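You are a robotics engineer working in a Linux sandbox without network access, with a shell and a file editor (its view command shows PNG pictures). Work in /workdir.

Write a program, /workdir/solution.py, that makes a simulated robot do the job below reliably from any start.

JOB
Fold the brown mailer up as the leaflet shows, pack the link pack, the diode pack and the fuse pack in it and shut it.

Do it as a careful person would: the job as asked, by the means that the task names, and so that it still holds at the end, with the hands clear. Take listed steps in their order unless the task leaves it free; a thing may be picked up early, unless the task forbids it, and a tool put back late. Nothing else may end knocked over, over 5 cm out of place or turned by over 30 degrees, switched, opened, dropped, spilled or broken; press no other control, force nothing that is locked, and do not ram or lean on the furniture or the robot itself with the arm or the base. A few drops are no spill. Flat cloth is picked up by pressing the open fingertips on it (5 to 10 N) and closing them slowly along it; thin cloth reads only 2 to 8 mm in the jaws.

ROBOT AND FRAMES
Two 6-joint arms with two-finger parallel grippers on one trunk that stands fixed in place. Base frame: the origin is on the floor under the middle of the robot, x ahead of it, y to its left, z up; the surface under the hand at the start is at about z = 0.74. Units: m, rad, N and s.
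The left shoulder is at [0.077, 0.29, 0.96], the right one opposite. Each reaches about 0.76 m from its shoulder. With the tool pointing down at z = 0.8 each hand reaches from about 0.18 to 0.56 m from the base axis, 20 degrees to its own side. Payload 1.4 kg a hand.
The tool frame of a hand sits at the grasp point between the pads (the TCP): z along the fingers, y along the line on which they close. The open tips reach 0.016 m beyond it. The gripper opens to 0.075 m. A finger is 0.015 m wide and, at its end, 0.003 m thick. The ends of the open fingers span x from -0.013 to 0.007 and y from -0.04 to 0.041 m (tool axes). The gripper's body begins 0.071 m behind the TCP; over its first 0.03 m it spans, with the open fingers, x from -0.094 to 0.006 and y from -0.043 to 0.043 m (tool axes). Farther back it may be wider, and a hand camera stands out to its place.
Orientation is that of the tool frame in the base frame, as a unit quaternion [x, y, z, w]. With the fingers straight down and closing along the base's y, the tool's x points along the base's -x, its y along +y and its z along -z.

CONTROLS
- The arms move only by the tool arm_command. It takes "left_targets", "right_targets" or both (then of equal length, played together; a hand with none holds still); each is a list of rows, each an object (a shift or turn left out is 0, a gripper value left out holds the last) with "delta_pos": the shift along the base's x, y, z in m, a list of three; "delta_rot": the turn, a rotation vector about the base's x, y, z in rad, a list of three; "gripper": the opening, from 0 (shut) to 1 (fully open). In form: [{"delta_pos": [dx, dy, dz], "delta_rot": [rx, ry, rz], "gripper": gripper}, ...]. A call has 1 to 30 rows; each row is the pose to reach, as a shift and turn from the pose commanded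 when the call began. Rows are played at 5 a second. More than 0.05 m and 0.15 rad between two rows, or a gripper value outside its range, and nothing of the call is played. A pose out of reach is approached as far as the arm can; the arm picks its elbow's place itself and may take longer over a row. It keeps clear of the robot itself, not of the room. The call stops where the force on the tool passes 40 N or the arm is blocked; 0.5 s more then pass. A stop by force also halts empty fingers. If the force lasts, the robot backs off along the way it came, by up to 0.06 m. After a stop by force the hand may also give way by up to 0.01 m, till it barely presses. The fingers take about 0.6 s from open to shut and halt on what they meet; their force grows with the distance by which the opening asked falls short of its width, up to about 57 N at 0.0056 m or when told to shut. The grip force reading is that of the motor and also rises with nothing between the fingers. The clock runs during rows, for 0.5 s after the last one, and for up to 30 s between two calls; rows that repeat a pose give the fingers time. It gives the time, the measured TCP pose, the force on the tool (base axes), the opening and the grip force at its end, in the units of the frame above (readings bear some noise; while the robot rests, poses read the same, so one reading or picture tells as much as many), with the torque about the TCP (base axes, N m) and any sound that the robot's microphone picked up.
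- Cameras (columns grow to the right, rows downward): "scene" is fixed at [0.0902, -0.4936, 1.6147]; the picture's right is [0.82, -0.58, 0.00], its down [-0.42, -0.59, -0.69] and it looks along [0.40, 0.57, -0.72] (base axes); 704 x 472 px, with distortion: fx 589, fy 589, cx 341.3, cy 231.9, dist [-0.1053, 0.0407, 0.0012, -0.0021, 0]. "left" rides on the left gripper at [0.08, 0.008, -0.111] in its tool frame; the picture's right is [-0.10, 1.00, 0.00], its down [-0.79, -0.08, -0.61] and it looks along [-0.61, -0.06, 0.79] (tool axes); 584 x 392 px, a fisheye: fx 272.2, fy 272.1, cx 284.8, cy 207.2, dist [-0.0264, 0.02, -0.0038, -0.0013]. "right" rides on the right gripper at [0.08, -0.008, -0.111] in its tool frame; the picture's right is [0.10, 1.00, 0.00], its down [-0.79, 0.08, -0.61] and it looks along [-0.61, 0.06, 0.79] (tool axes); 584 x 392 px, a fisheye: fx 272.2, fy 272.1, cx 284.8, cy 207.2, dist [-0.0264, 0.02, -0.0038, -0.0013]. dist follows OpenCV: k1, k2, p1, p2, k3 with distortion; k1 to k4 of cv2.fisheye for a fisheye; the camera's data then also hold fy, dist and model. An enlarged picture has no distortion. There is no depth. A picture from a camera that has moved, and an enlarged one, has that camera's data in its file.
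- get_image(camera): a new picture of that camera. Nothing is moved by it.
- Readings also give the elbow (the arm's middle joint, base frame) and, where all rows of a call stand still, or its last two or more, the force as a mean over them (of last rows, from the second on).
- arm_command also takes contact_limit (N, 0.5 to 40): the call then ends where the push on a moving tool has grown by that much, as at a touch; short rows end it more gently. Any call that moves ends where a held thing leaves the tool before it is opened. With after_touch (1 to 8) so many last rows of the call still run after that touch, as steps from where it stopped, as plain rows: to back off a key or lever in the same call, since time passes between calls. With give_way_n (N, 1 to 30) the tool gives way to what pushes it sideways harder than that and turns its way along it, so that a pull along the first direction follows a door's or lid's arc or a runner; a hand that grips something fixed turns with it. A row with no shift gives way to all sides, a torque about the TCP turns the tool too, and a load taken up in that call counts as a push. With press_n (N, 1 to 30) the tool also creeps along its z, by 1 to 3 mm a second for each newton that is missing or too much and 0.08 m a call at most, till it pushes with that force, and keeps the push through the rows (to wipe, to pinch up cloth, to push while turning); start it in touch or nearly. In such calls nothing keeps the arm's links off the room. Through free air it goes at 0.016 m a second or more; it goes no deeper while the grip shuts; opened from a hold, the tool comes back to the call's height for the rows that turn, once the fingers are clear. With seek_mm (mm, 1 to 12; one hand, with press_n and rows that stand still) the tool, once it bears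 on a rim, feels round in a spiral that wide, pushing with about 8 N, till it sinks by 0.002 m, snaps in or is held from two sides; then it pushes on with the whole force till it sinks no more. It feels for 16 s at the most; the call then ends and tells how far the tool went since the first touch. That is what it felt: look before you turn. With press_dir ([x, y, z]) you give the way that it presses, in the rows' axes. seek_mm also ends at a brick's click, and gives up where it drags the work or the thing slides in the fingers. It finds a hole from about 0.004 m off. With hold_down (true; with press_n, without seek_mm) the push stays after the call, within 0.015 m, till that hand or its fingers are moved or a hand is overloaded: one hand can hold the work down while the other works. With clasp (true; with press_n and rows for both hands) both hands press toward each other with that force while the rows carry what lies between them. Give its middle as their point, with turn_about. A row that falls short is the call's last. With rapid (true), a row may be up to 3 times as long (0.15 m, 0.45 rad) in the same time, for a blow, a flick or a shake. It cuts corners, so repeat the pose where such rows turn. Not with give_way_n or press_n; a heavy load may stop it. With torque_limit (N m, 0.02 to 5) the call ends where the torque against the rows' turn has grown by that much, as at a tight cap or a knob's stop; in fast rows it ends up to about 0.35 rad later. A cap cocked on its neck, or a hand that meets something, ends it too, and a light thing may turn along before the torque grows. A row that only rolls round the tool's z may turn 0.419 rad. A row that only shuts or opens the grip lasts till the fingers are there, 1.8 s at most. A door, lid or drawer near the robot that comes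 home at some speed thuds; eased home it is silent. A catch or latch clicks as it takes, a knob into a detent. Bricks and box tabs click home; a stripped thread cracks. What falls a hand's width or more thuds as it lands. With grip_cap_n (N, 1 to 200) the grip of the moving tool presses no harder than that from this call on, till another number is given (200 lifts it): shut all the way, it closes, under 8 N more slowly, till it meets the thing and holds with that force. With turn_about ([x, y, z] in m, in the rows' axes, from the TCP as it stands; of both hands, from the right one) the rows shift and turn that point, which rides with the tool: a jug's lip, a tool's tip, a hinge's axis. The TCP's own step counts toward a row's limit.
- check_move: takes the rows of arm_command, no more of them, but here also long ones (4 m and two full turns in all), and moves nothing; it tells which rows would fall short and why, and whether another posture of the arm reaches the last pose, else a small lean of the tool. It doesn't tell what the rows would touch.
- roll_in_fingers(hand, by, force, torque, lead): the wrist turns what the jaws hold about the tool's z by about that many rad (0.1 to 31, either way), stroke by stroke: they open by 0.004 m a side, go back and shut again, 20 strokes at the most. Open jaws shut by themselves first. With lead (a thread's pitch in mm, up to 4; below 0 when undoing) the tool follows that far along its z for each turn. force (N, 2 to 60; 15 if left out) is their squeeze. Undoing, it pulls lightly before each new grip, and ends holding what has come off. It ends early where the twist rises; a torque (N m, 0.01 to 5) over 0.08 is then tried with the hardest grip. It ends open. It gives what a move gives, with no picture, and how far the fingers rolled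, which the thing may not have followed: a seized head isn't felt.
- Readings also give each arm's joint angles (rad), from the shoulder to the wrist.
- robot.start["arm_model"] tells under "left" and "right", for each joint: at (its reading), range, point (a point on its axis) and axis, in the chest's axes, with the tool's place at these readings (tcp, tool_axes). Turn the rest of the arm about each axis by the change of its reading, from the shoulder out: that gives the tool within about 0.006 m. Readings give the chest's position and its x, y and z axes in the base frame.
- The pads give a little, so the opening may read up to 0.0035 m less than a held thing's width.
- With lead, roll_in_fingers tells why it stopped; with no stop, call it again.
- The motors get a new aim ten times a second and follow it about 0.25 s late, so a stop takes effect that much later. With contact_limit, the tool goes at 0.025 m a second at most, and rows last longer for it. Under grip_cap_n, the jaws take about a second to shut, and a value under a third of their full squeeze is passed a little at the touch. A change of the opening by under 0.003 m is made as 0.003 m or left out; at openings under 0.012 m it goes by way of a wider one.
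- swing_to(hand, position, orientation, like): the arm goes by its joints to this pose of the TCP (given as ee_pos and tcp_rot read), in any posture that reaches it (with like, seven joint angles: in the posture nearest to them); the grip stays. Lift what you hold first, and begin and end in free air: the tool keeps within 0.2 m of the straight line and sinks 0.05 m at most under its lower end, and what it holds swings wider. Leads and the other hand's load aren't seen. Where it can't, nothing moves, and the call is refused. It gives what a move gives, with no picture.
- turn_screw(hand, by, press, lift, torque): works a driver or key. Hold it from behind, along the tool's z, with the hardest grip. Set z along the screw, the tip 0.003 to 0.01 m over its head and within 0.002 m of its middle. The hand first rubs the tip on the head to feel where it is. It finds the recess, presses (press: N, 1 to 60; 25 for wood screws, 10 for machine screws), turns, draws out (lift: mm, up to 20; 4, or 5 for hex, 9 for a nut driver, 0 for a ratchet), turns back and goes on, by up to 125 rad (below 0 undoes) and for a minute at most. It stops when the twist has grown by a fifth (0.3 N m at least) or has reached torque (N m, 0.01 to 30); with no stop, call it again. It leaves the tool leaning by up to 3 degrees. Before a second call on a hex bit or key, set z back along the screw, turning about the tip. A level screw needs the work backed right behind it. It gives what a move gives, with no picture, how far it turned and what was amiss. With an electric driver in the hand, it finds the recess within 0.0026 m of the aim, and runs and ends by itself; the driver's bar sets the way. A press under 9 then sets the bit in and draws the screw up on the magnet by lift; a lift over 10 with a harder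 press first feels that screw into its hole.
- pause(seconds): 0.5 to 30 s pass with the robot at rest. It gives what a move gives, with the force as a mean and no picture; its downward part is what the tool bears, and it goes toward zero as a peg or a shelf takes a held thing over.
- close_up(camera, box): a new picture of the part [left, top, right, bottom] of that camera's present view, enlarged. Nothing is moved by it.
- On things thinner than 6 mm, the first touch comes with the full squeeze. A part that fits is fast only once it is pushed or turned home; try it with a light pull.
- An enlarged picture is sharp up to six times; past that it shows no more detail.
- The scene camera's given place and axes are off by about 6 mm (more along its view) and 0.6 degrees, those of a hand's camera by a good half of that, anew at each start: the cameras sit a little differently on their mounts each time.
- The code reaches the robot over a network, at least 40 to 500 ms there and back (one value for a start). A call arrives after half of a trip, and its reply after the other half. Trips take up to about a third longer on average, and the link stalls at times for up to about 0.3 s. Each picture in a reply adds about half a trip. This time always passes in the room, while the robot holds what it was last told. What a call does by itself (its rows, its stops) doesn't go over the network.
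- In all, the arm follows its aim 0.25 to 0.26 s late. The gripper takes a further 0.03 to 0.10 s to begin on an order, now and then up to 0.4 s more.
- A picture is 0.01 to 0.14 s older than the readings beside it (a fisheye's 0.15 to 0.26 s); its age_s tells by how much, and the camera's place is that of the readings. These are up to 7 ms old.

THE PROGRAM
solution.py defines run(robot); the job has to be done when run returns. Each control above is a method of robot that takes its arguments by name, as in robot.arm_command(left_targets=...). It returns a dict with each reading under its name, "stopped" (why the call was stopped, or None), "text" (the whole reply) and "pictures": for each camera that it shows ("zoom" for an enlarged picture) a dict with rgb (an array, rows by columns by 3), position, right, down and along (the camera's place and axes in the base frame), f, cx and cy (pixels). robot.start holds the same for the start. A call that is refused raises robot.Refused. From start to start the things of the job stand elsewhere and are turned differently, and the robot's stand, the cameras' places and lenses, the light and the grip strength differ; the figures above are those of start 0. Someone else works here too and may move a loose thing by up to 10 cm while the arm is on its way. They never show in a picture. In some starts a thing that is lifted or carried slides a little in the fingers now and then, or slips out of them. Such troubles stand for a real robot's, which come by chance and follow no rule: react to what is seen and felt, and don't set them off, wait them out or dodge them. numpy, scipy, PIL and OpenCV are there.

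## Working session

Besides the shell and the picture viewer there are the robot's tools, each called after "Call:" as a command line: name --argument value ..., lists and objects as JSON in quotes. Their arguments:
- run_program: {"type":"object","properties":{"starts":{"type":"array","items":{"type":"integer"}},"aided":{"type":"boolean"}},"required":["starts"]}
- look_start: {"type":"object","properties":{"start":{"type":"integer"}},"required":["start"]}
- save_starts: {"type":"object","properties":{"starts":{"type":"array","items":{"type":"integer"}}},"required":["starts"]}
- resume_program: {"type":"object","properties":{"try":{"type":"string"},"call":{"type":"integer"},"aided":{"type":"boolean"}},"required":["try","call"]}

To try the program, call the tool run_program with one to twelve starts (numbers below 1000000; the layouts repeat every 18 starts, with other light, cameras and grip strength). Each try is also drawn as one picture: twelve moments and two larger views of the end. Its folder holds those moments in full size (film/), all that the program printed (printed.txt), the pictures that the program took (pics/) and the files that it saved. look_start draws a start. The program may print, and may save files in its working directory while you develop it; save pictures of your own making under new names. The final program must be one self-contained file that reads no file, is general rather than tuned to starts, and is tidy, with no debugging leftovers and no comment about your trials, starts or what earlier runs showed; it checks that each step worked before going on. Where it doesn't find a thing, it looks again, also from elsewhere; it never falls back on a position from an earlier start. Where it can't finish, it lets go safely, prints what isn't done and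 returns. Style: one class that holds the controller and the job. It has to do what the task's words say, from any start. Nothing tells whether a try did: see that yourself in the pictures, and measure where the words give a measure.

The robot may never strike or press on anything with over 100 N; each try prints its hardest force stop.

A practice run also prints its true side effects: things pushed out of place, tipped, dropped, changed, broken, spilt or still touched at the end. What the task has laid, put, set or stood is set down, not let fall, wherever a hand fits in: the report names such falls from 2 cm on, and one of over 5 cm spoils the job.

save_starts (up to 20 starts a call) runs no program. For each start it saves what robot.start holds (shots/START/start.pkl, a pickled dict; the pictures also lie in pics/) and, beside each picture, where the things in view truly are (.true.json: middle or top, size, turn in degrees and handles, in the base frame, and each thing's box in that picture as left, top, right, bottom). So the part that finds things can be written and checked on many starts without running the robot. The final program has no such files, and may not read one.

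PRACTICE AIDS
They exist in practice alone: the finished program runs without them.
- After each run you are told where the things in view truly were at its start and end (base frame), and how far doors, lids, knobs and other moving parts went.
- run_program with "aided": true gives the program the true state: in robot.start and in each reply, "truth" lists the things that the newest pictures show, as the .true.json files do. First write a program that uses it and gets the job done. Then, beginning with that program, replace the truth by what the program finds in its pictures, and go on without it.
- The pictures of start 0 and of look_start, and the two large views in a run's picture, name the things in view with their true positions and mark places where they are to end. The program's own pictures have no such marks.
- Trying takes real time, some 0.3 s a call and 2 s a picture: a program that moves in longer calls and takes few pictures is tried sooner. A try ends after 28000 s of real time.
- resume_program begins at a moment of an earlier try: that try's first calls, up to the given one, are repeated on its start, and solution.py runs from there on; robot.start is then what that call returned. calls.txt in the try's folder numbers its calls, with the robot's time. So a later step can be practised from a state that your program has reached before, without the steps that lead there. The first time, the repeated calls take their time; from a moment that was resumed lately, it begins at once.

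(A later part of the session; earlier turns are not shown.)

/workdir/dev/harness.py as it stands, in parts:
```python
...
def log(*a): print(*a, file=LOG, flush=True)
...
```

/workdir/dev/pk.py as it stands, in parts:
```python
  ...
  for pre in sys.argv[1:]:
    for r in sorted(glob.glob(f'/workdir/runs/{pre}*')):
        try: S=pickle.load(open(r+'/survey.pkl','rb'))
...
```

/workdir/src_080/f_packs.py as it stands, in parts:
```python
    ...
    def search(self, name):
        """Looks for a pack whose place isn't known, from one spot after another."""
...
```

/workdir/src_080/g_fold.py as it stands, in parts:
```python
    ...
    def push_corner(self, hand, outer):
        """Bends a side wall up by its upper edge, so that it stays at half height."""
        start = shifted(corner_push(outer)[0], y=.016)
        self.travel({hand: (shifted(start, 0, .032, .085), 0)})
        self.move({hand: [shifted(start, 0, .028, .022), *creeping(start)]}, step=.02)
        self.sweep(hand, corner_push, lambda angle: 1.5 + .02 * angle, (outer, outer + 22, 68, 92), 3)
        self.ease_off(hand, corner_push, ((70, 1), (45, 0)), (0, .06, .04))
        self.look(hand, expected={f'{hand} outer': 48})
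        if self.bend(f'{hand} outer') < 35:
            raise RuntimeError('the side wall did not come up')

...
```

```bash
cd /workdir && cat src/d_control.py && cat dev/lg.py && ls runs/080_start46 runs/080_start46/film
```

```text
class Job:
    """The controller of both arms and the job's steps. A step that fails raises RuntimeError."""

    def __init__(self, robot):
        self.robot, self.reading = robot, robot.start
        self.state = np.zeros(UNKNOWNS)
        self.frame = self.site = on_table(.375, .045, 0)
        self.packs, self.obstacles, self.walls = {}, None, None
        self.holder, self.held, self.hold, self.hold_push, self.hold_lead = None, None, None, None, 0.
        self.mount = {hand: invert(self.read_pose(hand)) @ read_camera(robot.start['pictures'][hand]) for hand in HANDS}
        self.greys = {hand: [] for hand in HANDS}
        self.carrying, self.clicked, self.attempt = False, False, 0
        self.heading = {hand: np.zeros(6) for hand in HANDS}
        self.forget_aims()

    # ------------------------------------------------------------------ controller

    def forget_aims(self):
        """Takes the arms to be aimed at where they are, as after a stop."""
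        self.command = {hand: self.read_pose(hand) for hand in HANDS}
        self.servo_aim = {hand: self.read_joints(hand) for hand in HANDS}
        self.aim = {hand: self.true_joints(hand) for hand in HANDS}
        self.wrench = {hand: np.zeros(6) for hand in HANDS}

    def read_pose(self, hand):
        return pose(self.reading[f'{hand}_ee_pos'], Rotation.from_quat(self.reading[f'{hand}_tcp_rot']).as_matrix())

    def read_joints(self, hand):
        return np.delete(self.reading[f'{hand}_joint angles'], 2)

    def gap(self, hand):
        return self.reading[f'{hand}_grip_width']

    def offsets(self, hand):
        return self.state[ARM[hand]][:6]

    def true_joints(self, hand, joints=None):
        """The joint readings, corrected for their offsets, sag and backlash."""
        joints = self.read_joints(hand) if joints is None else joints
        slack = BACKLASH * np.tanh((self.servo_aim[hand] - joints) / .004)
        return joints + self.offsets(hand) + sag(*forward(hand, joints)) - slack

    def for_arm(self, hand, T):
        """A base-frame pose as this arm, which stands a little off, has to be told it."""
        return invert(stand_of(hand, self.state[ARM[hand]])) @ T

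    def local(self, hand, joints):
        """The tool pose at these joint angles, in the present frame as that hand sees it."""
        return sided(hand, invert(self.for_arm(hand, self.frame)) @ forward(hand, joints)[0])

    def aimed(self, hand):
        return self.local(hand, self.aim[hand])

    def here(self, hand):
        return self.local(hand, self.true_joints(hand))

    def tip(self, hand, at=TIP):
        return apply(self.here(hand), at)

    def lag(self, hand):
        """From the fingertips to where they are aimed."""
        return apply(self.aimed(hand), TIP) - self.tip(hand)

    def own_axes(self, hand):
        """Turns a vector from the hand's view of the present frame into the base frame."""
        return self.frame[:3, :3] * [1, SIGN[hand], 1]

    def needed_force(self, hand):
        """The push that would bring the fingertips to where they are aimed."""
        T, points, axes = forward(hand, self.aim[hand])
        levers = np.cross(axes, apply(T, TIP) - points) @ self.own_axes(hand)
        compliance = levers.T @ (levers / SERVO[:, None])
        return self.wrench[hand][:3] @ self.own_axes(hand) + np.linalg.solve(compliance, self.lag(hand))

    def servo_pose(self, hand, joints, wrench):
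        """The pose to command so that the soft arm comes to these joint angles while it pushes with this wrench."""
        T, points, axes = forward(hand, joints)
        self.heading[hand] = np.clip(self.heading[hand] + (joints - self.aim[hand]) / .002, -1, 1)
        torque = np.cross(axes, apply(T, TIP) - points) @ wrench[:3] + axes @ wrench[3:]
        lead = (FRICTION + BACKLASH) * self.heading[hand] - BIAS + torque / SERVO - sag(T, points, axes)
        self.aim[hand], self.wrench[hand] = joints, wrench
        self.servo_aim[hand] = np.clip(joints - self.offsets(hand) + lead, LOWEST + .01, HIGHEST - .01)
        return forward(hand, self.servo_aim[hand])[0]

    def waypoint(self, hand, key):
        """Base-frame pose, joint angles, jaw opening and wrench of a key; see move."""
        T, gap, push = (*key, None, None)[:3] if isinstance(key, tuple) else (key, None, None)
        wanted = self.for_arm(hand, self.frame @ sided(hand, T))
        joints = nearest_joints(hand, wanted)
        T = forward(hand, joints)[0]
        if steps_between(T, wanted, .006, .25) > 1:
            raise RuntimeError(f'the {hand} hand cannot reach that far')
        if push is None:
            return T, joints, gap, None
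        force, torque = np.r_[push, 0, 0, 0][:6].reshape(2, 3) @ self.own_axes(hand).T
        return T, joints, gap, np.r_[force, SIGN[hand] * torque]

    def move(self, keys, step=.012, angle=.08, hold=0, by_joints=False, **options):
        """Moves each hand in `keys` through its list of keys; both lists are played together.

        A key is a pose, or a tuple of pose, jaw opening and push (a force at the tips, perhaps with a torque); what
        is left out stays as it was. step and angle (rad) bound each row, and hold repeats the last row.
        """
        paths = {hand: [self.waypoint(hand, key) for key in (path if isinstance(path, list) else [path])]
                 for hand, path in keys.items()}
        rows, stations = [], list(zip(*paths.values()))
        for index, goals in enumerate(stations, 1):
            legs, count = {}, 1
            for hand, (T, joints, gap, wrench) in zip(paths, goals):
                here, before = forward(hand, self.aim[hand])[0], self.wrench[hand]
                change = np.zeros(6) if wrench is None else wrench - before
                count = max(count, steps_between(here, T, step, angle), np.linalg.norm(change[:3]) / 4)
                legs[hand] = (here @ pose(TIP), T @ pose(TIP), self.aim[hand], joints, before, change, gap)
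            shares = np.linspace(0, 1, int(np.ceil(count - 1e-6)) + 1)[1:]
            if index == len(stations) and step >= .02:
                shares = np.r_[shares[:-1], 1 - .25 * shares[0], 1]
            for share in shares:
                rows.append({})
                for hand, (A, B, first, last, before, change, gap) in legs.items():
                    joints, margin = inverse(hand, blend(A, B, share) @ pose(-TIP))
                    if by_joints or margin < .05:
                        joints = first + share * (last - first)
                    T = self.servo_pose(hand, joints, before + share * change)
                    rows[-1][hand] = (off_deck(T, max(gap or 0, self.gap(hand))), gap)
        self.play(rows + rows[-1:] * hold, options)

    def reachable(self, hand, T):
        """Whether a base-frame pose is in easy reach, with the wrist clear of walls, cards and the robot's deck."""
        joints, margin = inverse(hand, self.for_arm(hand, T))
        body = np.vstack([apply(T, [CAMERA, [-.06, 0, -.08]]), forward(hand, joints)[1][3:]])
        return (margin > .05 and joints[2] < 2.7 and not on_grid(self.walls, body).any()
                and (np.maximum(body[:, 0] - .2, body[:, 2] - .905) > 0).all())

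    def travel(self, keys, **options):
        """A quick move through free air."""
        self.move(keys, step=.04, angle=.13, by_joints=True, **options)

    def play(self, rows, options):
        """Sends rows of commanded poses and jaw openings, in as many calls as they need.

        Card that slides off a fingertip ends the call and slackens both arms. The aims are then taken up again.
        """
        interruptions = 0
        while rows:
            last, sent, done = dict(self.command), [], 0
            while done < len(rows) and len(sent) < 30:
                size = max(steps_between(last[hand], T, .049, .149) for hand, (T, _) in rows[done].items())
                share = 1 / max(1, np.ceil(size))
                last.update({hand: blend(last[hand], T, share) for hand, (T, _) in rows[done].items()})
                sent.append((done, {hand: self.row(hand, last[hand], gap) for hand, (_, gap) in rows[done].items()}))
                done += int(share == 1)
            targets = {f'{hand}_targets': [row[hand] for _, row in sent] for hand in rows[0]}
            self.reading = self.robot.arm_command(**targets, **options)
            self.clicked |= 'click' in self.reading['text']
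            stop = self.reading['stopped']
            if not stop:
                self.command, rows = last, rows[done:]
                continue
            interruptions += 1
            if 'left the tool' not in stop or self.carrying or interruptions > 4:
                self.forget_aims()
                raise RuntimeError(stop)
            self.command = {hand: self.read_pose(hand) for hand in HANDS}
            for hand in set(HANDS) - set(rows[0]):
                self.play([{hand: (last[hand], None)}], {})
            row = re.search(r'row (\d+)', stop)
            rows = rows[sent[min(int(row[1]), len(sent)) - 1 if row else -1][0]:]

    def row(self, hand, T, gap):
        start = self.command[hand]
        row = dict(delta_pos=(T[:3, 3] - start[:3, 3]).tolist(),
                   delta_rot=to_vector(T[:3, :3] @ start[:3, :3].T).tolist())
        return row if gap is None else dict(row, gripper=min(1., float(gap) / JAWS))

    def wait(self, seconds):
        self.reading = self.robot.pause(seconds=seconds)

"""lg.py RUN from to [first_line last_line] [all]: compact log; angles only when changed"""
import sys,re,glob
run,a,b=sys.argv[1],int(sys.argv[2]),int(sys.argv[3]); rest=[x for x in sys.argv[4:] if x!='all']; every='all' in sys.argv
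on=False; seen={}; box=None; out=[]
for l in open((glob.glob(f'/workdir/runs/{run}/log.txt') or glob.glob(f'/workdir/runs/{run}*/log.txt'))[0]):
    l=l.rstrip()
    if l.startswith('== '): on=a<=int(l.split()[1])<=b
    if 'MISFIT' in l and not every or re.search(r"TEXT \d+ None \['stops so far",l): continue
    m=re.match(r'\s+(\d+) t\d+ (\w+) (.*?)( box\(\S+)( tilt\d+)?(.*)',l)
    if m:
        if m[2] in('rest','survey') and not every: continue
        tail=re.sub(r' \w+=-?\d+','',m[6]); A={k:int(v) for k,v in re.findall(r' (\w+)=(-?\d+)',m[6])}
        ch=''.join(f' {k}={v}' for k,v in A.items() if abs(v-seen.get(k,0))>=2); seen.update({k:v for k,v in A.items() if abs(v-seen.get(k,0))>=2})
        bx=m[4]+(m[5] or ''); l=f"{m[1]} {m[2]} {re.sub(r'g([0-9]{2})[.][0-9]',lambda x:'g'+x[1],m[3])}{bx if bx!=box else ''}{ch}{tail[:70]}"; box=bx
    elif 'TEXT' in l: l=re.sub(r'stopped in |the force on the tool passed its limit|; the commanded pose.*','',l.split('[')[0] if 'None' not in l else l)[:130]
    if on: out.append(l.strip()[:210])
print('\n'.join(out[int(rest[0]):int(rest[1])] if rest else out))
runs/080_start46:
calls.txt
film
film.png
loc017.pkl
loc019.pkl
loc021.pkl
loc023.pkl
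loc025.pkl
loc027.pkl
loc029.pkl
loc030.pkl
loc031.pkl
loc032.pkl
loc034.pkl
loc035.pkl
loc036.pkl
loc037.pkl
loc038.pkl
loc039.pkl
loc040.pkl
loc041.pkl
loc042.pkl
loc043.pkl
loc044.pkl
loc045.pkl
loc046.pkl
loc047.pkl
loc048.pkl
loc050.pkl
loc052.pkl
loc054.pkl
loc056.pkl
loc059.pkl
loc061.pkl
loc063.pkl
loc064.pkl
loc065.pkl
loc066.pkl
loc067.pkl
loc068.pkl
loc069.pkl
loc070.pkl
loc071.pkl
loc073.pkl
loc075.pkl
loc077.pkl
loc079.pkl
loc083.pkl
loc085.pkl
log.txt
pics
printed.txt
solution.py
state00.pkl
state01.pkl
state02.pkl
state03.pkl
state04.pkl
state05.pkl
state06.pkl
state07.pkl
state08.pkl
state09.pkl
state10.pkl
state11.pkl
state12.pkl
state13.pkl
state14.pkl
state15.pkl
state16.pkl
state17.pkl
state18.pkl
state19.pkl
state20.pkl
survey.pkl
v001.pkl
v002.pkl
v003.pkl
v004.pkl
v005.pkl
v006.pkl
v007.pkl
v008.pkl
v009.pkl
v010.pkl
v011.pkl
v012.pkl
v013.pkl
v014.pkl
v015.pkl
v016.pkl
v017.pkl
v018.pkl
v019.pkl
v020.pkl
v021.pkl
v022.pkl
v023.pkl
v024.pkl
v025.pkl
v026.pkl
v027.pkl
v028.pkl
v029.pkl
v030.pkl
v031.pkl
v032.pkl
v033.pkl
v034.pkl
v035.pkl
v036.pkl
v037.pkl
v038.pkl
v039.pkl
v040.pkl
v041.pkl
v042.pkl
v043.pkl
v044.pkl
v045.pkl
v046.pkl
v047.pkl
v048.pkl
v049.pkl
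v050.pkl
v051.pkl
v052.pkl
v053.pkl
v054.pkl
v055.pkl
v056.pkl
v057.pkl
v058.pkl
v059.pkl
v060.pkl
v061.pkl
v062.pkl
v063.pkl
v064.pkl
v065.pkl
v066.pkl
v067.pkl
v068.pkl
v069.pkl
v070.pkl
v071.pkl
v072.pkl
v073.pkl
v074.pkl
v075.pkl
v076.pkl
v077.pkl
v078.pkl
v079.pkl
v080.pkl
v081.pkl
v082.pkl
v083.pkl
v084.pkl
v085.pkl
v086.pkl
v087.pkl
v088.pkl

runs/080_start46/film:
00_0s.png
01_44s.png
02_80s.png
03_119s.png
04_175s.png
05_256s.png
06_317s.png
07_439s.png
08_608s.png
09_754s.png
10_887s.png
11_1026s.png
```

```bash
cd /workdir && cat > dev/lp.py <<'EOF'
"""lp.py PREFIX...: lid phase table"""
import sys,re,glob
for pre in sys.argv[1:]:
  for d in sorted(glob.glob(f'/workdir/runs/{pre}*')):
    try: L=open(d+'/log.txt').read().split('\n')
    except: continue
    step=None; rows={17:[],18:[],19:[],20:[]}; end=''
    for l in L:
        if l.startswith('== '): step=int(l.split()[1])
        if l.startswith('END'): end=re.search(r' lid=(-?\d+)',l); end=end[1] if end else '0'
        m=re.match(r'\s+(\d+) t\d+ (\w+) (.*?)( box\(\S+)( tilt\d+)?(.*)',l)
        if m and step in rows and m[2] in('sweep','ease_off','stage','bend_flap'):
            A={k:int(v) for k,v in re.findall(r' (\w+)=(-?\d+)',m[6])}
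            k={17:'tuck',18:'rw',19:'lw',20:'lid'}[step]
            t=int(m[5][5:]) if m[5] else 0
            rows[step].append(('>' if m[2]=='ease_off' else '')+str(A.get(k,0))+(f't{t}' if t>=5 else ''))
    if rows[17]: print(d.split('/')[-1].replace('_start',':'),' | '.join(' '.join(r[:9]) for r in rows.values()),'=',end)
EOF
python3 dev/lp.py 073 074 075 076 077 080
```

```text
076:26 15 20 18 8 17 >6 21t12 37t14 37t75 | -4t84 -4t84 -4t85 >0t85 -5t85 -5t85 -5t85 >0t85 |  |  = 50
077:36 19 67 110 138t5 128t5 >81 | 72 120 152 >86 | 56 117 147 >83 | 3 6 18 47 72 71 91 = 0
077:37 19 70 102 125t7 120t6 >73 | 70 122 160 >91 | 64 125 152 >86 | 3 6 21 51 73 70 91 = 0
077:39 18 71 112 144 129 >84 | 68 118 157 >89 | 62 119 142 >81 | 3 5 20 48 76 73 91 = 0
077:41 16 25 26 20 21 28 38t5 38t34 41t21 |  |  |  = 0
077:43 20 72 108 128t7 128t6 >76 | 69 122 156 >88 88 119 154 >91 | 61 125 148 >84 84 118 155 >91 | 4 6 20 51 77 71 91 = 0
077:45 18 71 106 130 131 >78 | 71 125 159 >90 | 62 123 146 >83 | 4 6 21 49 76 72 91 = 0
077:46 18 72 106 143 126 >83 | 71 121 150 >85 | 61 117 141 >80 | 3 5 21 52 76 71 91 = 0
077:52 18 64 108 146 130 >85 | 71 120 153 >87 | 64 119 139 >79 | 4 6 21 52 74 70 91 = 91
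077:53 16 36 52 64 64 >36 46 64 102 | 65 127 165 >94 | 64 116 138 >78 78 115 149 >87 | 3 6 22 51 74 69 91 = 0
080:41 17 26 60 79 109 130t7 125t5 >76 76t5 | 69 124 153t6 >86t6 | 48 111 140 >80 | 3 5 18 45 73 72 91 = 91
080:46 15 21 46 79 114 144 127 >84 | 39 75t9 95t10 >41t7 | 55 119 138 >78 | 4 6 19 20 21 12 21t15 11 8 = 10
080:49 14 20 50 78 110 144 129 >84 | 66 121 155 >88 | 59 120 138 >78 | 2 5 17 22 32 10 24t18 = 21
080:53 13 18 30 59 101 151 136 >89 | 65 124 162 >92 | 65 117 137 >78 | 3 5 18 19 20 8 21t21 = 10
080:56 18 23 31 77 113 120t13 120t8 >71 | 66 120 159 >90 | 59 125 142 >80 | 5 8 18 48 74 73 91 = 0
080:58 15 21 53 79 112 146 128 >85 | 71 118 154 >87 | 59 116 142 >80 | 3 5 15 32 58 66 91 = 0
080:60 10 12 13 10 12 13 10 12 13 |  |  |  = 0
080:61 15 21 43 77 106 112t18 113t18 >67t11 | 65 129t5 171t6 >97t6 | 47 120 136 >77 | 12 16 22 23 22 0 0 13 14 = 25
080:65 14 19 38 78 108 145t5 127t5 >85 | 67 123 157 >89 | 56 118 144 >82 | 4 6 20 45 74 71 91 = 0
080:66 20 24 32 47 54 41 41 52 71 | 70 121 157 >89 | 67 120 148 >84 | 4 6 19 49 76 69 91 = 0
080:68 14 19 44 76 99 147 129 >86 | 65 123 162 >92 | 62 122 140 >80 | 4 6 20 48 73 69 91 = 0
080:69 17 22 52 79 95t6 104t33 101t33 >60t31 |  |  |  = 0
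```

```bash
cd /workdir && for s in 60 69; do echo "######## $s"; python3 dev/lg.py 080_start$s 17 20 | cut -c1-230 | sed -e 's/\[[a-z]*([-0-9,]*)[-0-9,]*\] *//g' | head -30; done
```

```text
######## 60
== 17 fold the tuck flap call 395 t 911
396 hold_lid_high L(60,165,175)e(2,-1,2)g44f[-8,-1,0] box(2,-2)-0
397 hold_lid_high L(60,71,135)e(2,-1,3)g44f[7,4,-1]
398 grip L(62,71,136)e(4,-1,4)g2.0f[6,3,0] box(8,-2)-0 lid=1
399 take_hold L(65,72,134)e(4,-0,1)g2.0f[-5,-1,12] box(7,-2)-0 lid=-2
400 fold_tuck R(92,129,227)e(-2,4,-2)g0.0f[-11,0,-2]
401 fold_tuck R(93,39,220)e(-1,4,1)g0.0f[-11,3,-1]
402 sweep R(61,45,216)e(17,10,0)g0.0f[13,-1,1] L(63,70,134)e(2,-2,1)g2.3f[-7,2,12] box(3,-0)-3 tuck=10
403 sweep R(56,44,216)e(31,17,5)g0.0f[14,2,4] L(62,69,133)e(1,-3,0)g2.3f[-8,3,12] box(0,1)-5 tuck=12
404 sweep R(54,44,216)e(47,24,19)g0.0f[12,6,6] L(62,71,133)e(1,-1,0)g2.7f[-7,3,12] box(-1,2)-5 lw=2
RECOVER the flap would not give way
405 steady L(62,71,133)e(1,-1,0)g2.7f[-4,3,13] tuck=14
406 withdraw R(43,73,307)e(-0,4,1)g25f[-2,-1,-3] box(3,-1)-2 tuck=1
LOC v89 [ 0.396  0.087 -1.101] 0.2s 0.96 off(2,2)-0.4 back=90/86 lid=-2/6! tuck=1/13! lfe=90/80! lbe=90/78! lo=90/93 lw=2/6 rw=-1/4
409 steady L(63,76,133)e(2,4,0)g2.0f[-4,1,12] box(2,2)-0 tilt1
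410 fold_tuck R(93,131,224)e(-0,6,-5)g0.0f[-10,1,-1]
411 fold_tuck R(94,37,219)e(0,2,0)g0.0f[-7,3,-1]
412 sweep R(59,43,219)e(15,8,3)g0.0f[12,0,2] L(61,74,134)e(0,2,1)g2.3f[-4,4,13] box(-1,3)-2 tuck=10
413 sweep R(55,43,218)e(29,14,10)g0.0f[12,1,3] L(60,74,134)e(-1,2,1)g2.3f[-7,3,14] box(-3,4)-3 tuck=12
414 sweep R(53,42,220)e(41,20,25)g0.0f[11,5,6] L(60,74,134)e(-1,2,1)g2.7f[-8,4,12] box(-4,5)-4
RECOVER the flap would not give way
415 steady L(59,74,133)e(-2,2,0)g2.7f[-6,4,12]
416 withdraw R(39,74,306)e(-2,5,-0)g25f[-1,-1,-3] box(-2,2)-2 tuck=1
LOC v90 [ 0.393  0.086 -3.24 ] 0.2s 0.97 off(2,2)-0.2 back=90/86 lid=-2/5! tuck=1/14! lfe=90/79! lbe=90/78! lo=90/93 lw=2/6 rw=-1/4
419 steady L(62,76,133)e(1,4,0)g2.0f[-4,-1,12] box(2,2)-0 tilt1
420 fold_tuck R(94,129,223)e(0,4,-7)g0.0f[-9,1,-2]
421 fold_tuck R(92,38,219)e(-1,3,-1)g0.0f[-9,5,-1] box(2,1)-0 tilt1
422 sweep R(60,43,218)e(16,8,2)g0.0f[11,-1,0] L(61,75,134)e(-1,3,1)g2.3f[-5,3,12] box(-1,3)-2 tuck=10
423 sweep R(55,43,218)e(29,14,9)g0.0f[13,2,3] L(60,74,133)e(-1,2,0)g2.3f[-8,3,13] box(-3,4)-3 tuck=12
424 sweep R(52,41,219)e(42,19,24)g0.0f[12,5,7] L(60,75,133)e(-1,3,-0)g2.7f[-9,5,12] box(-4,5)-4
######## 69
== 17 fold the tuck flap call 302 t 613
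303 hold_lid_high L(55,169,168)e(-2,3,-5)g44f[-7,-2,-1] box(-0,-3)0
304 hold_lid_high L(54,74,129)e(-3,2,-4)g44f[6,3,-1]
305 grip L(56,74,130)e(-1,2,-3)g2.2f[6,3,0] box(2,-3)0 lid=1
306 take_hold L(60,75,127)e(-1,3,-6)g2.2f[-4,1,13] box(1,-3)0 lid=-3
307 fold_tuck R(93,127,227)e(-0,2,-2)g0.0f[-11,0,-2]
308 fold_tuck R(91,36,219)e(-3,1,-0)g0.0f[-11,3,-1]
309 sweep R(52,40,215)e(8,5,-1)g0.0f[11,-1,2] L(58,75,127)e(-3,3,-6)g2.2f[-7,0,13] box(-2,-1)-2 tuck=17
310 sweep R(48,41,213)e(16,11,1)g0.0f[10,1,1] L(58,75,127)e(-3,3,-6)g2.2f[-7,2,14] tuck=22
311 sweep R(30,34,203)e(15,9,6)g0.0f[10,0,4] L(58,74,127)e(-3,2,-6)g2.2f[-7,2,12] tuck=52
312 sweep R(19,31,188)e(11,5,10)g0.0f[6,-1,4] L(58,74,127)e(-3,2,-6)g2.2f[-2,2,13] tuck=79
313 sweep R(22,30,175)e(9,1,19)g0.0f[2,1,7] L(63,75,126)e(2,3,-7)g2.2f[-2,2,11] box(-1,-1)-2 tilt6 lid=5 tuck=95
314 sweep R(42,30,155)e(21,-4,20)g0.0f[-1,2,8] L(80,76,116)e(19,4,-17)g2.3f[2,-1,4] box(4,-3)1 tilt33 lid=36 tuck=104
315 sweep R(35,37,155)e(20,-1,15)g0.0f[5,-3,3] L(79,76,116)e(18,4,-17)g2.3f[2,-1,6] box(3,-3)1 tilt33 tuck=101
316 ease_off R(21,151,206)e(1,1,0)g0.0f[6,-1,0] box(-0,-2)0 tilt31 lid=34 tuck=60
LOC v56 [0.395 0.085 0.7  ] 4.2s 0.35 ERR True off(-0,-2)0.2 lid=34/4! tuck=60/-1! lfe=90/84 lbe=90/80! lo=90/93 lt=90/83! lw=-1/4 rt=91/85
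LOC v56 [0.395 0.085 0.7  ] 8.2s 0.37 ERR True off(-2,-2)0.2 lid=33/4! tuck=60/-1! lfe=90/84 lbe=90/80! lo=90/93 lt=90/83! lw=-1/4 rt=91/85
LOC v57 [0.395 0.085 0.7  ] 7.8s 0.47 ERR True off(-3,-2)0.2 lid=32/4! tuck=60/-1! lfe=90/84 lbe=90/80! lo=90/93 lt=90/83! lw=-1/4
RECOVER the mailer was not recognised
324 steady L(74,76,118)e(13,4,-15)g2.2f[2,0,9] box(-4,-2)0 tilt30 lid=31
325 withdraw R(-18,264,257)e(-0,0,10)g25f[-1,-1,-2] box(-5,-2)0 tilt30
LOC v59 [0.395 0.085 0.7  ] 3.2s 0.35 ERR True off(-5,-3)0.2 BAD lid=31/4! tuck=60/-1! lfe=90/84 lbe=90/80! lo=90/93 lt=90/83! lw=-1/4 rt=91/85
LOC v59 [0.395 0.085 0.7  ] 6.5s 0.38 ERR True off(-5,-3)0.2 BAD lid=31/4! tuck=60/-1! lfe=90/84 lbe=90/80! lo=90/93 lt=90/83! lw=-1/4 rt=91/85
LOC v60 [0.395 0.085 0.7  ] 6.5s 0.48 ERR True off(-6,-3)0.2 BAD lid=31/4! tuck=60/-1! lfe=90/84 lbe=90/80! lo=90/93 lt=90/83! lw=-1/4
334 withdraw R(-20,261,253)e(-1,-2,9)g25f[-1,-2,-4] box(-7,-3)0 tilt30
337 withdraw L(66,116,190)e(-6,4,-6)g25f[1,-1,-3] box(7,6)-11 lid=14
END fold the tuck flap 338 724.3  box(7,6)-11 tuck=59 lfe=90 lbe=90 lo=90 lt=90 li=90 lw=-1 ro=90 rt=90 ri=89 rw=-1
```

```bash
cd /workdir && cat dev/harness.py | head -150; sed -n 400,406p runs/080_start60/calls.txt | cut -c1-400; grep -n -A8 "^ *402 t" runs/080_start60/log.txt | cut -c1-420
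```

```text
# ======================================================================= development harness
import pickle, time, traceback, sys, base64, zlib
TRUE = {'front wall': 'front', 'back wall': 'back', 'lid': 'lid', 'tuck flap': 'tuck'}
for _h in HANDS:
    TRUE.update({f'{_h} {a}': f'{_h} {b}' for a, b in {'front ear': 'front ear', 'back ear': 'back ear', 'outer wall': 'outer', 'wall top': 'top', 'inner wall': 'inner', 'lid wing': 'wing'}.items()})
ABBR = {c: (''.join(w[0] for w in c.split()) if ' ' in c else c) for c in CREASES}
LOG = open('log.txt', 'a')
def log(*a): print(*a, file=LOG, flush=True)
def mm(v): return '(' + ','.join(f'{1000 * x:.0f}' for x in v) + ')'
class Link:
    def __init__(s, robot):
        s.robot, s.n, s.truth, s.when, s.pic, s.tt, s.t = robot, 0, {}, {}, None, 0, 0; s.note(robot.start); s.start, s.Refused = robot.start, robot.Refused
    def note(s, r):
        s.t = r.get('t', s.t)
        for t in r.get('truth') or []: n = t['name'].replace('brown mailer ', ''); s.truth[n] = t; s.when[n] = s.n
    def __getattr__(s, k):
        f = getattr(s.robot, k)
        def call(**kw):
            s.n += 1; r = f(**kw); s.note(r)
            if k == 'arm_command':
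                odd = [l for l in r['text'].split('\n') if not re.match(r"right joints|left joints|stops so far", l) and not re.match(r'(t|(left|right)_[a-z_ ]+|chest [a-z]+|heard|truth[a-z ]*):', l) and l.strip()]
                if odd or r['stopped']: log('  TEXT', s.n, r['stopped'] and r['stopped'][:90], [l[:200] for l in odd[:3]])
            if k == 'get_image': s.pic = r['pictures'][kw['camera']]
            return r
        return call
class Dbg(Job):
    G = None; nv = 0; step = ''; depth = 0; flags = ()
    def angles(s, age=0): L = s.robot; return {c: L.truth[n]['now'] for n, c in TRUE.items() if n in L.truth and L.when[n] >= L.n - age}
    def raw_true(s): m = s.robot.truth['brown mailer']; return on_table(*m['centre'][:2], m['yaw'] + 90) @ pose([-.0012, 0, 0])
    def true_frame(s): return s.G @ s.raw_true()
    def aided(s): return 'brown mailer' in s.robot.truth and s.G is not None
    def state_text(s):
        if not s.aided(): return ''
        d = place_of(invert(s.mailer()) @ s.true_frame()); tilt = s.robot.truth['brown mailer'].get('tilt')
        moved = ''; seen = s.__dict__.setdefault('packseen', {})
        for n in PACKS:
            t = s.robot.truth.get(n)
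            if t and n in seen and np.linalg.norm(np.subtract(t['centre'], seen[n])) > .003: moved += f" [{n[:4]}{mm(t['centre'])}{t['yaw']:.0f},{t.get('tilt')}]"
            if t and (n not in seen or moved): seen[n] = t['centre']
        return moved + f' box{mm(d[:2])}{d[2]:.0f}' + (f' tilt{tilt}' if tilt else '') + ' ' + ' '.join(f'{ABBR[c]}={a:.0f}' for c, a in s.angles().items() if abs(a) > .5)
    def move(s, keys, *a, **k):
        f = sys._getframe(1)
        while f.f_code.co_name in ('travel', 'move'): f = f.f_back
        try: Job.move(s, keys, *a, **k); stop = ''
        except RuntimeError as e: stop = ' STOP ' + str(e)[:160]; raise
        finally:
            txt = ' '.join(f"{h[0].upper()}{mm(s.tip(h))}e{mm(s.tip(h) - apply(s.aimed(h), TIP))}g{1000 * s.gap(h):.1f}f{np.round(np.array(s.reading[h + '_contact_force']) @ s.own_axes(h)).astype(int).tolist()}".replace(' ', '') for h in keys)
            heard = re.search(r'heard: [^\n]*', s.reading['text'])
            log(f"  {s.robot.n} t{s.robot.t:.0f} {f.f_code.co_name} {txt}{s.state_text()}{' ' + heard[0] if heard else ''}{locals().get('stop', ' CRASH')}")
    def view(s, h):
        v = Job.view(s, h); s.nv += 1; v['n'] = s.nv; L = s.robot
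        pickle.dump(dict({k: v[k] for k in ('hand', 'mount', 'joints', 'n')}, picture=L.pic, truth=dict(L.truth), angles=s.angles(10 ** 6), fresh=s.angles(), state=s.state.copy(), G=s.G, step=s.step, call=L.n,
                         arms={h: s.true_joints(h) for h in HANDS}, gaps={h: s.gap(h) for h in HANDS}), open(f'v{s.nv:03d}.pkl', 'wb'))
        return v
    def survey(s):
        Job.survey(s)
        if 'brown mailer' in s.robot.truth: s.G = s.mailer() @ invert(s.raw_true())
        log('  survey', np.round(s.state[PLACE], 3), {n: p and np.round(p[:3], 3).tolist() for n, p in s.packs.items()})
        pickle.dump(dict(state=s.state, obstacles=s.obstacles, walls=s.walls, packs=s.packs, G=s.G), open('survey.pkl', 'wb'))
    def choose_site(s): Job.choose_site(s); log('  site', np.round(place_of(s.site), 3))
    def slide(s, name, *a):
        log('  slide', name, np.round(s.packs[name][:3], 3), a[0], np.round(a[2], 3)); Job.slide(s, name, *a); s.pack_text(name)
    def pack_text(s, name):
        t = s.robot.truth.get(name); p = s.packs[name]
        log('  pack', name, p and np.round(p[:3], 3), 'true', t and s.aided() and (np.round(apply(s.G, t['centre']), 3), t['yaw'], t.get('tilt'), mm(apply(invert(s.raw_true()), t['centre']))))
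    def hover(s, hand, name, *a): T = Job.hover(s, hand, name, *a); s.pack_text(name); return T
    def carry(s, hand, name, *a): Job.carry(s, hand, name, *a); s.pack_text(name)
    def locate(s, views, expected, *a, **k):
        before = s.state.copy(); t0 = time.process_time(); err = None
        err = not Job.locate(s, views, expected, *a, **k)
        pickle.dump(dict(views=[v['n'] for v in views], expected=expected, before=before, after=s.state.copy(), step=s.step), open(f'loc{views[0]["n"]:03d}.pkl', 'wb'))
        txt = f'  LOC v{views[0]["n"]} {np.round(s.state[PLACE], 3)} {time.process_time() - t0:.1f}s {s.agreement:.2f}' + (f' ERR {err}' if err else '')
        if s.aided():
            d = place_of(invert(s.mailer()) @ s.true_frame()); A = s.angles(len(views)); bad = np.hypot(*d[:2]) > .004 or abs(d[2]) > 1.6
            txt += f' off{mm(d[:2])}{d[2]:.1f}' + (' BAD' if bad else '') + ' ' + ' '.join(f'{ABBR[c]}={a:.0f}/{s.bend(c):.0f}' + '!' * int(abs(a - s.bend(c)) > 6) for c, a in A.items() if abs(a - s.bend(c)) > 3 or c in expected)
            if HELP:
                err = None
                if bad: s.state[PLACE] = place_of(s.true_frame())
                for c, a in A.items():
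                    if abs(a - s.bend(c)) > 6: s.state[BENDS][CREASES.index(c)] = a
                s.frame = s.mailer()
        else: txt += ' ' + ' '.join(f'{ABBR[c]}={s.bend(c):.0f}' for c in CREASES if abs(s.bend(c)) > 3)
        log(txt)
        return not err
    def look(s, *hands, **k):
        Job.look(s, *hands, **k)
        if EXTRA:
            for h in hands: EXTRA(s, h)
    def steps(s):
        return [(name, (i, name), *call) for i, (name, *call) in enumerate(Job.steps(s)) if FIRST <= i <= LAST]
    def persist(s, tag, *a):
        i, name = tag; s.step = name; L = s.robot; log(f'== {i} {name} call {L.n} t {L.t:.0f}')
        pickle.dump(dict(job={k: v for k, v in s.__dict__.items() if k != 'robot'} | {'reading': {k: v for k, v in s.reading.items() if k not in ('pictures', 'truth', 'arm_model')}}, link=(L.n, L.truth, L.when), i=i), open(f'state{i:02d}.pkl', 'wb'))
        Job.persist(s, *a)
    def recover(s, e): log('  RECOVER', sys.exc_info()[1]); Job.recover(s, e)
def run(robot):
    link = Link(robot)
    if STATE:
        j = Dbg.__new__(Dbg); j.__dict__.update(STATE['job']); j.robot = link; link.n, link.truth, link.when = STATE['link']
    else: j = Dbg(link)
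    try: MAIN(j)
    except Exception: log(traceback.format_exc()); print(traceback.format_exc()[-600:])
    log('END', j.step, link.n, link.t, j.state_text()); print('END', j.step, link.n, round(link.t), j.state_text())
STATE, FIRST, LAST, HELP, EXTRA, MAIN = None, 0, 99, False, None, lambda j: j.run()
400 925.1 s arm_command
401 926.9 s arm_command
402 928.8 s arm_command
403 930.2 s arm_command
404 931.6 s arm_command
405 932.8 s arm_command
406 936.8 s arm_command
400:  402 t929 sweep R(61,45,216)e(17,10,0)g0.0f[13,-1,1] L(63,70,134)e(2,-2,1)g2.3f[-7,2,12] [link(398,38,751)-3,0] [diod(404,92,751)177,0] [fuse(405,142,751)178,0] box(3,-0)-3 back=90 lid=-1 tuck=10 lfe=90 lbe=90 lo=90 lt=89 li=90 rt=87 rw=-1
401-  403 t930 sweep R(56,44,216)e(31,17,5)g0.0f[14,2,4] L(62,69,133)e(1,-3,0)g2.3f[-8,3,12] [link(394,39,751)-5,0] box(0,1)-5 back=90 lid=-1 tuck=12 lfe=90 lbe=90 lo=90 lt=89 li=90 lw=1 rt=87 rw=-1
402-  404 t932 sweep R(54,44,216)e(47,24,19)g0.0f[12,6,6] L(62,71,133)e(1,-1,0)g2.7f[-7,3,12] box(-1,2)-5 back=90 lid=-1 tuck=13 lfe=90 lbe=90 lo=90 lt=89 li=90 lw=2 rt=87 rw=-1
403-  RECOVER the flap would not give way
404-  405 t933 steady L(62,71,133)e(1,-1,0)g2.7f[-4,3,13] box(-1,2)-5 back=90 lid=-1 tuck=14 lfe=90 lbe=90 lo=90 lt=89 li=90 lw=2 rt=87 rw=-1
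405-  406 t937 withdraw R(43,73,307)e(-0,4,1)g25.0f[-2,-1,-3] [link(399,36,752)-2,0] [diod(405,90,752)178,0] box(3,-1)-2 front=90 back=90 lid=-2 tuck=1 lfe=90 lbe=90 lo=90 lt=89 li=90 lw=2 rw=-1
406-  407 t941 rest R(-47,215,143)e(3,5,3)g0.0f[5,-2,1] box(4,-2)-2 back=90 lid=-2 tuck=1 lfe=90 lbe=90 lo=90 lt=89 li=90 lw=2 rt=87 rw=-1
407-  LOC v89 [ 0.396  0.087 -1.101] 0.2s 0.96 off(2,2)-0.4 back=90/86 lid=-2/6! tuck=1/13! lfe=90/80! lbe=90/78! lo=90/93 lw=2/6 rw=-1/4
408-  409 t942 steady L(63,76,133)e(2,4,0)g2.0f[-4,1,12] box(2,2)-0 tilt1 back=90 lid=-2 tuck=1 lfe=90 lbe=90 lo=90 lt=89 li=90 lw=2 rt=87 rw=-1
```

```bash
cd /workdir && cat > dev/lp2.py <<'EOF'
"""holder position in the true box frame at the tuck sweep vs outcome"""
import sys,re,glob,numpy as np
out=[]
for pre in sys.argv[1:]:
  for d in sorted(glob.glob(f'/workdir/runs/{pre}*')):
    try: L=open(d+'/log.txt').read().split('\n')
    except: continue
    step=None; seq=[]; pos=None; site=None
    for l in L:
        if l.startswith('== '): step=int(l.split()[1])
        m=re.search(r'LOC v\d+ \[ *(\S+) +(\S+)',l)
        if m and step<17: site=m[2]
        m=re.match(r'\s+(\d+) t\d+ (\w+) (.*?) box\((-?\d+),(-?\d+)\)(-?\d+)( tilt\d+)?(.*)',l)
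        if m and step==17:
            A={k:int(v) for k,v in re.findall(r' (\w+)=(-?\d+)',m[8])}
            if m[2]=='take_hold' and pos is None:
                p=[int(x) for x in re.search(r'L\((-?\d+),(-?\d+),(-?\d+)\)',m[3]).groups()]
                pos=(p[1]-int(m[5])-np.radians(int(m[6]))*58,p[2])
            if m[2] in('sweep','ease_off'): seq.append(('>' if m[2]=='ease_off' else '')+str(A.get('tuck',0))+('t'+m[7][5:] if m[7] and int(m[7][5:])>4 else ''))
    if pos: out.append((.92*(pos[0]-72)-.38*(pos[1]-132),d.split('/')[-1],site,'y%.0f z%d'%pos,' '.join(seq[:9])))
for o in sorted(out): print('%.1f'%o[0],*o[1:])
EOF
python3 dev/lp2.py 07 080
```

```text
1.1 080_start60 0.091 y74 z134 10 12 13 10 12 13 10 12 13
3.1 077_start41 0.09 y75 z131 16 25 26 20 21 28 38t5 38t34 41t21
6.9 080_start61 0.093 y77 z126 15 21 43 77 106 112t18 113t18 >67t11
7.1 076_start26 0.042 y76 z123 15 20 18 8 17 >6 21t12 37t14 37t75
7.4 080_start69 0.085 y78 z127 17 22 52 79 95t6 104t33 101t33 >60t31
7.6 080_start56 0.088 y77 z124 18 23 31 77 113 120t13 120t8 >71
8.5 080_start41 0.091 y80 z129 17 26 60 79 109 130t7 125t5 >76 76t5
8.7 077_start43 0.094 y79 z126 20 72 108 128t7 128t6 >76
10.2 080_start68 0.057 y79 z122 14 19 44 76 99 147 129 >86
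10.4 077_start36 0.071 y80 z124 19 67 110 138t5 128t5 >81
10.8 077_start45 0.055 y80 z123 18 71 106 130 131 >78
11.5 077_start37 0.047 y80 z121 19 70 102 125t7 120t6 >73
12.1 077_start46 0.059 y81 z122 18 72 106 143 126 >83
12.2 080_start46 0.058 y82 z124 15 21 46 79 114 144 127 >84
12.6 077_start39 0.057 y82 z123 18 71 112 144 129 >84
12.8 080_start66 0.062 y81 z120 20 24 32 47 54 41 41 52 71
13.0 077_start53 0.055 y82 z122 16 36 52 64 64 >36 46 64 102
13.2 080_start65 0.048 y81 z119 14 19 38 78 108 145t5 127t5 >85
13.8 077_start52 0.066 y82 z120 18 64 108 146 130 >85
13.9 080_start53 0.054 y83 z122 13 18 30 59 101 151 136 >89
14.5 080_start58 0.054 y84 z123 15 21 53 79 112 146 128 >85
15.8 080_start49 0.06 y85 z122 14 20 50 78 110 144 129 >84
```

```bash
cd /workdir && for s in 080_start66 077_start53 080_start41; do echo "######## $s"; python3 dev/lg.py $s 17 17 | cut -c1-230 | sed -e 's/\[[a-z]*([-0-9,]*)[-0-9,]*\] *//g' | head -26; done
```

```text
######## 080_start66
== 17 fold the tuck flap call 340 t 732
341 hold_lid_high L(55,167,166)e(-2,1,-7)g44f[-6,-1,0] box(1,-3)-0
342 hold_lid_high L(53,77,124)e(-4,5,-9)g44f[1,2,2]
343 grip L(54,77,124)e(-3,5,-9)g2.2f[-1,1,2]
344 take_hold L(59,78,120)e(-2,6,-13)g2.2f[-4,-1,13] lid=-3
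345 fold_tuck R(93,124,229)e(-0,-1,-0)g0.0f[-8,1,-1]
346 fold_tuck R(94,34,226)e(-0,-1,7)g0.0f[-5,1,0]
347 sweep R(55,39,214)e(11,4,-2)g0.0f[12,-1,-1] L(56,77,121)e(-5,5,-12)g2.5f[-2,3,14] box(-5,-0)-3 lid=-1 tuck=20 lw=4
348 sweep R(44,42,205)e(15,11,-8)g0.0f[13,0,-1] L(56,77,121)e(-5,5,-12)g2.5f[-4,3,14] tuck=24
349 sweep R(38,41,204)e(25,16,-0)g0.0f[12,2,3] L(56,77,121)e(-5,5,-12)g2.5f[-5,3,13] box(-6,-0)-4 tuck=32
350 sweep R(33,32,199)e(30,11,19)g0.0f[8,2,5] L(56,77,121)e(-5,5,-12)g2.5f[-4,2,12] tuck=47
351 sweep R(45,22,188)e(37,-1,36)g0.0f[1,3,11] L(57,77,121)e(-4,5,-12)g2.4f[-2,0,13] box(-5,-0)-3 tuck=54
RECOVER the flap would not give way
352 steady L(57,78,121)e(-4,6,-12)g2.4f[-2,3,12]
353 withdraw R(21,42,277)e(-3,-1,4)g25f[-2,-1,-4] box(-3,-2)-2 tuck=28
LOC v63 [ 0.393  0.058 -0.055] 0.3s 0.99 off(-0,3)-0.1 back=90/86 lid=-2/6! tuck=28/24 lfe=90/80! lbe=90/80! lt=89/81! lw=3/6 rt=91/85 rw=-1/2
356 steady L(59,82,121)e(-2,10,-12)g2.2f[-4,3,12] box(-0,3)-0
357 fold_tuck R(94,123,232)e(0,-2,3)g0.0f[-8,-1,-1] box(-0,2)-0 lw=2
358 fold_tuck R(92,34,224)e(-1,-1,5)g0.0f[-9,2,0]
359 sweep R(37,36,215)e(-7,1,-1)g0.0f[8,-2,2] L(59,82,120)e(-2,10,-13)g2.2f[-4,4,12] tuck=41
360 sweep R(38,34,213)e(-5,0,-1)g0.0f[9,-1,2] L(60,82,121)e(-1,10,-12)g2.2f[-5,2,12]
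361 sweep R(31,35,208)e(-1,0,3)g0.0f[8,-2,3] L(60,82,121)e(-1,10,-12)g2.2f[-1,5,12] tuck=52
362 sweep R(23,35,194)e(1,1,6)g0.0f[8,-3,5] L(60,82,121)e(-1,10,-12)g2.2f[-6,3,11] box(-0,2)-0 tilt1 tuck=71
363 sweep R(20,35,173)e(-1,1,8)g0.0f[3,-1,4] L(60,82,121)e(-1,10,-12)g2.2f[-3,3,11] tuck=100
364 sweep R(32,36,147)e(4,2,-1)g0.0f[0,0,6] L(60,81,121)e(-1,9,-12)g2.2f[-2,3,12] box(-0,1)-0 tilt1 tuck=140
365 sweep R(27,38,152)e(6,5,-1)g0.0f[4,-3,2] L(61,81,121)e(-0,9,-12)g2.2f[-2,2,12] box(1,1)-0 tilt1 tuck=127
######## 077_start53
== 17 fold the tuck flap call 396 t 819
397 hold_lid_high L(55,172,167)e(-1,6,-6)g45f[-7,0,-2] box(1,-4)0
398 hold_lid_high L(52,77,124)e(-4,5,-8)g45f[1,1,2]
399 grip L(54,77,124)e(-2,5,-9)g2.2f[-1,3,4] box(-1,-5)0 lid=2
400 take_hold L(61,77,122)e(-0,5,-10)g2.2f[-3,-2,11] box(-1,-5)0 tilt1 lid=-2
401 fold_tuck R(97,127,230)e(3,2,1)g0.0f[-11,1,-1] box(0,-5)1
402 fold_tuck R(93,36,218)e(-1,1,-1)g0.0f[-8,2,-1]
403 sweep R(47,40,217)e(7,5,4)g0.0f[12,1,2] L(59,78,122)e(-2,6,-11)g2.4f[-6,-1,12] box(-5,-2)-2 tuck=16 lw=3
404 sweep R(37,36,206)e(18,4,20)g0.0f[8,1,6] L(59,78,122)e(-2,6,-11)g2.4f[-3,1,12] box(-5,-2)-3 tuck=36
405 sweep R(42,30,191)e(29,-1,38)g0.0f[4,1,8] L(59,77,122)e(-2,5,-11)g2.4f[-5,-1,12] box(-5,-2)-3 tilt1 tuck=52
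406 sweep R(63,29,177)e(43,-6,43)g0.0f[1,2,10] L(63,77,122)e(2,5,-11)g2.3f[-3,1,13] box(-3,-3)-2 tilt3 lid=2 tuck=64
407 sweep R(59,32,177)e(41,-8,41)g0.0f[9,-6,4] L(59,77,122)e(-2,5,-11)g2.3f[-4,1,13] box(-4,-3)-2 lid=-1
408 ease_off R(22,151,205)e(2,1,-0)g0.0f[6,0,0] tuck=36
LOC v77 [0.389 0.05  1.836] 0.2s 0.99 off(-1,0)0.6 back=90/85 lid=-2/8! tuck=36/30! lfe=90/80! lbe=90/86 lw=3/6 rw=6/10
411 steady L(62,82,122)e(1,10,-11)g2.2f[-4,4,12] box(-1,0)1
412 fold_tuck R(94,127,224)e(0,2,-5)g0.0f[-12,0,-2] box(-1,-1)1
413 fold_tuck R(94,35,222)e(0,-0,2)g0.0f[-8,1,0]
414 sweep R(34,37,209)e(-5,2,-4)g0.0f[9,-1,1] L(62,82,122)e(1,10,-11)g2.2f[-6,3,11] box(-1,-1)1 tilt1 tuck=46
415 sweep R(23,37,200)e(0,4,3)g0.0f[6,-1,5] L(62,82,122)e(1,10,-11)g2.3f[-4,3,12] tuck=64
416 sweep R(20,37,172)e(0,5,4)g0.0f[3,-1,4] L(63,81,122)e(2,9,-11)g2.3f[-2,2,12] tuck=102
417 sweep R(31,37,150)e(6,7,-1)g0.0f[-2,0,5] L(64,81,122)e(2,9,-11)g2.2f[1,3,12] box(0,-1)1 tilt2 tuck=137 lw=1
418 sweep R(27,37,153)e(8,9,-2)g0.0f[4,-1,2] L(64,81,122)e(2,9,-11)g2.2f[0,4,11] box(0,-2)1 tilt2 tuck=130
419 ease_off R(21,151,205)e(0,1,-1)g0.0f[7,-1,0] tuck=80
LOC v78 [0.39  0.049 2.169] 0.2s 0.92 off(-1,-0)0.2 back=90/83! lid=-0/8! tuck=80/63! lfe=90/80! lbe=90/86 lw=1/7! rw=6/11
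422 steady L(61,82,122)e(-0,10,-11)g2.3f[6,5,9] box(-1,-0)0
######## 080_start41
== 17 fold the tuck flap call 345 t 667
346 hold_lid_high L(55,169,168)e(-2,3,-5)g45f[-7,-1,-2] box(-1,-5)-0
347 hold_lid_high L(54,75,131)e(-3,3,-2)g45f[5,2,-1]
348 grip L(55,75,132)e(-2,3,-1)g2.2f[5,3,0] box(3,-5)-1 lid=2
349 take_hold L(60,75,129)e(-1,3,-4)g2.2f[-5,0,14] box(3,-5)-0 tilt1 lid=-1
350 fold_tuck R(94,126,224)e(-0,1,-5)g0.0f[-11,1,-2] box(3,-5)-0
351 fold_tuck R(92,35,220)e(-2,-0,1)g0.0f[-10,3,-2]
352 sweep R(55,38,217)e(11,3,2)g0.0f[11,-3,1] L(60,75,130)e(-1,3,-3)g2.3f[-5,3,14] box(1,-4)-1 tuck=17 lw=1
353 sweep R(48,38,215)e(18,6,5)g0.0f[11,-2,3] L(60,75,130)e(-1,3,-3)g2.3f[-5,2,14] tuck=26
354 sweep R(27,36,200)e(13,6,6)g0.0f[8,0,3] L(60,75,130)e(-1,3,-3)g2.3f[-7,2,14] tuck=60
355 sweep R(19,33,187)e(9,3,10)g0.0f[6,-1,4] L(61,75,129)e(-0,3,-4)g2.3f[-1,2,15] tuck=79
356 sweep R(20,32,166)e(5,1,10)g0.0f[1,-1,6] L(61,75,130)e(-0,3,-3)g2.3f[0,1,14] box(1,-4)-1 tilt1 tuck=109
357 sweep R(33,33,151)e(10,0,8)g0.0f[-2,1,7] L(66,75,128)e(4,3,-5)g2.2f[-1,1,14] box(2,-5)-1 tilt7 lid=7 tuck=130
358 sweep R(27,35,152)e(11,1,6)g0.0f[3,-4,2] L(64,75,129)e(3,3,-4)g2.2f[-2,1,13] box(2,-5)-1 tilt5 lid=4 tuck=125
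359 ease_off R(23,151,207)e(2,1,1)g0.0f[6,-2,1] box(2,-6)-0 tilt1 lid=-1 tuck=76
LOC v67 [ 0.396  0.085 -1.111] 0.2s 0.94 off(-1,-0)0.2 back=90/85 lid=-1/6! tuck=76/54! lfe=90/81! lt=91/81! li=88/93 lw=1/6 rt=90/86 rw=-1/3
362 steady L(61,80,129)e(-0,8,-4)g2.3f[-5,3,14] box(-1,-0)0 tilt2
363 fold_tuck R(94,125,225)e(0,0,-4)g0.0f[-11,1,-3] box(0,-0)0 tilt2
364 fold_tuck R(91,34,219)e(-3,-1,-0)g0.0f[-11,3,-1]
365 sweep R(29,36,210)e(-15,1,-6)g0.0f[8,-3,1] L(64,80,128)e(3,8,-5)g2.3f[-5,3,13] box(0,-0)0 tilt5 lid=3
366 sweep R(34,38,205)e(-15,3,-14)g0.0f[1,0,-3] L(65,80,128)e(3,8,-5)g2.3f[-3,2,13] box(0,-0)0 tilt6
367 sweep R(19,36,199)e(-17,4,-17)g0.0f[7,-4,1] L(66,80,129)e(4,8,-4)g2.3f[-5,2,13] box(0,-1)0 tilt6 lid=5
368 sweep R(16,39,187)e(-11,7,-15)g0.0f[5,-2,2] L(65,80,128)e(4,8,-5)g2.3f[-2,3,13] box(0,-1)0 tilt7 tuck=83
369 sweep R(16,39,170)e(-7,10,-16)g0.0f[4,-3,1] L(66,79,128)e(5,7,-5)g2.3f[-1,3,14] tuck=99
370 sweep R(22,38,157)e(-2,12,-14)g0.0f[4,-3,1] L(66,79,129)e(5,7,-4)g2.3f[-1,3,15] box(1,-1)0 tilt7 tuck=114
371 sweep R(27,37,152)e(2,14,-17)g0.0f[-5,5,2] L(66,79,129)e(5,7,-4)g2.2f[-2,2,14] box(1,-2)0 tilt7 tuck=123
```

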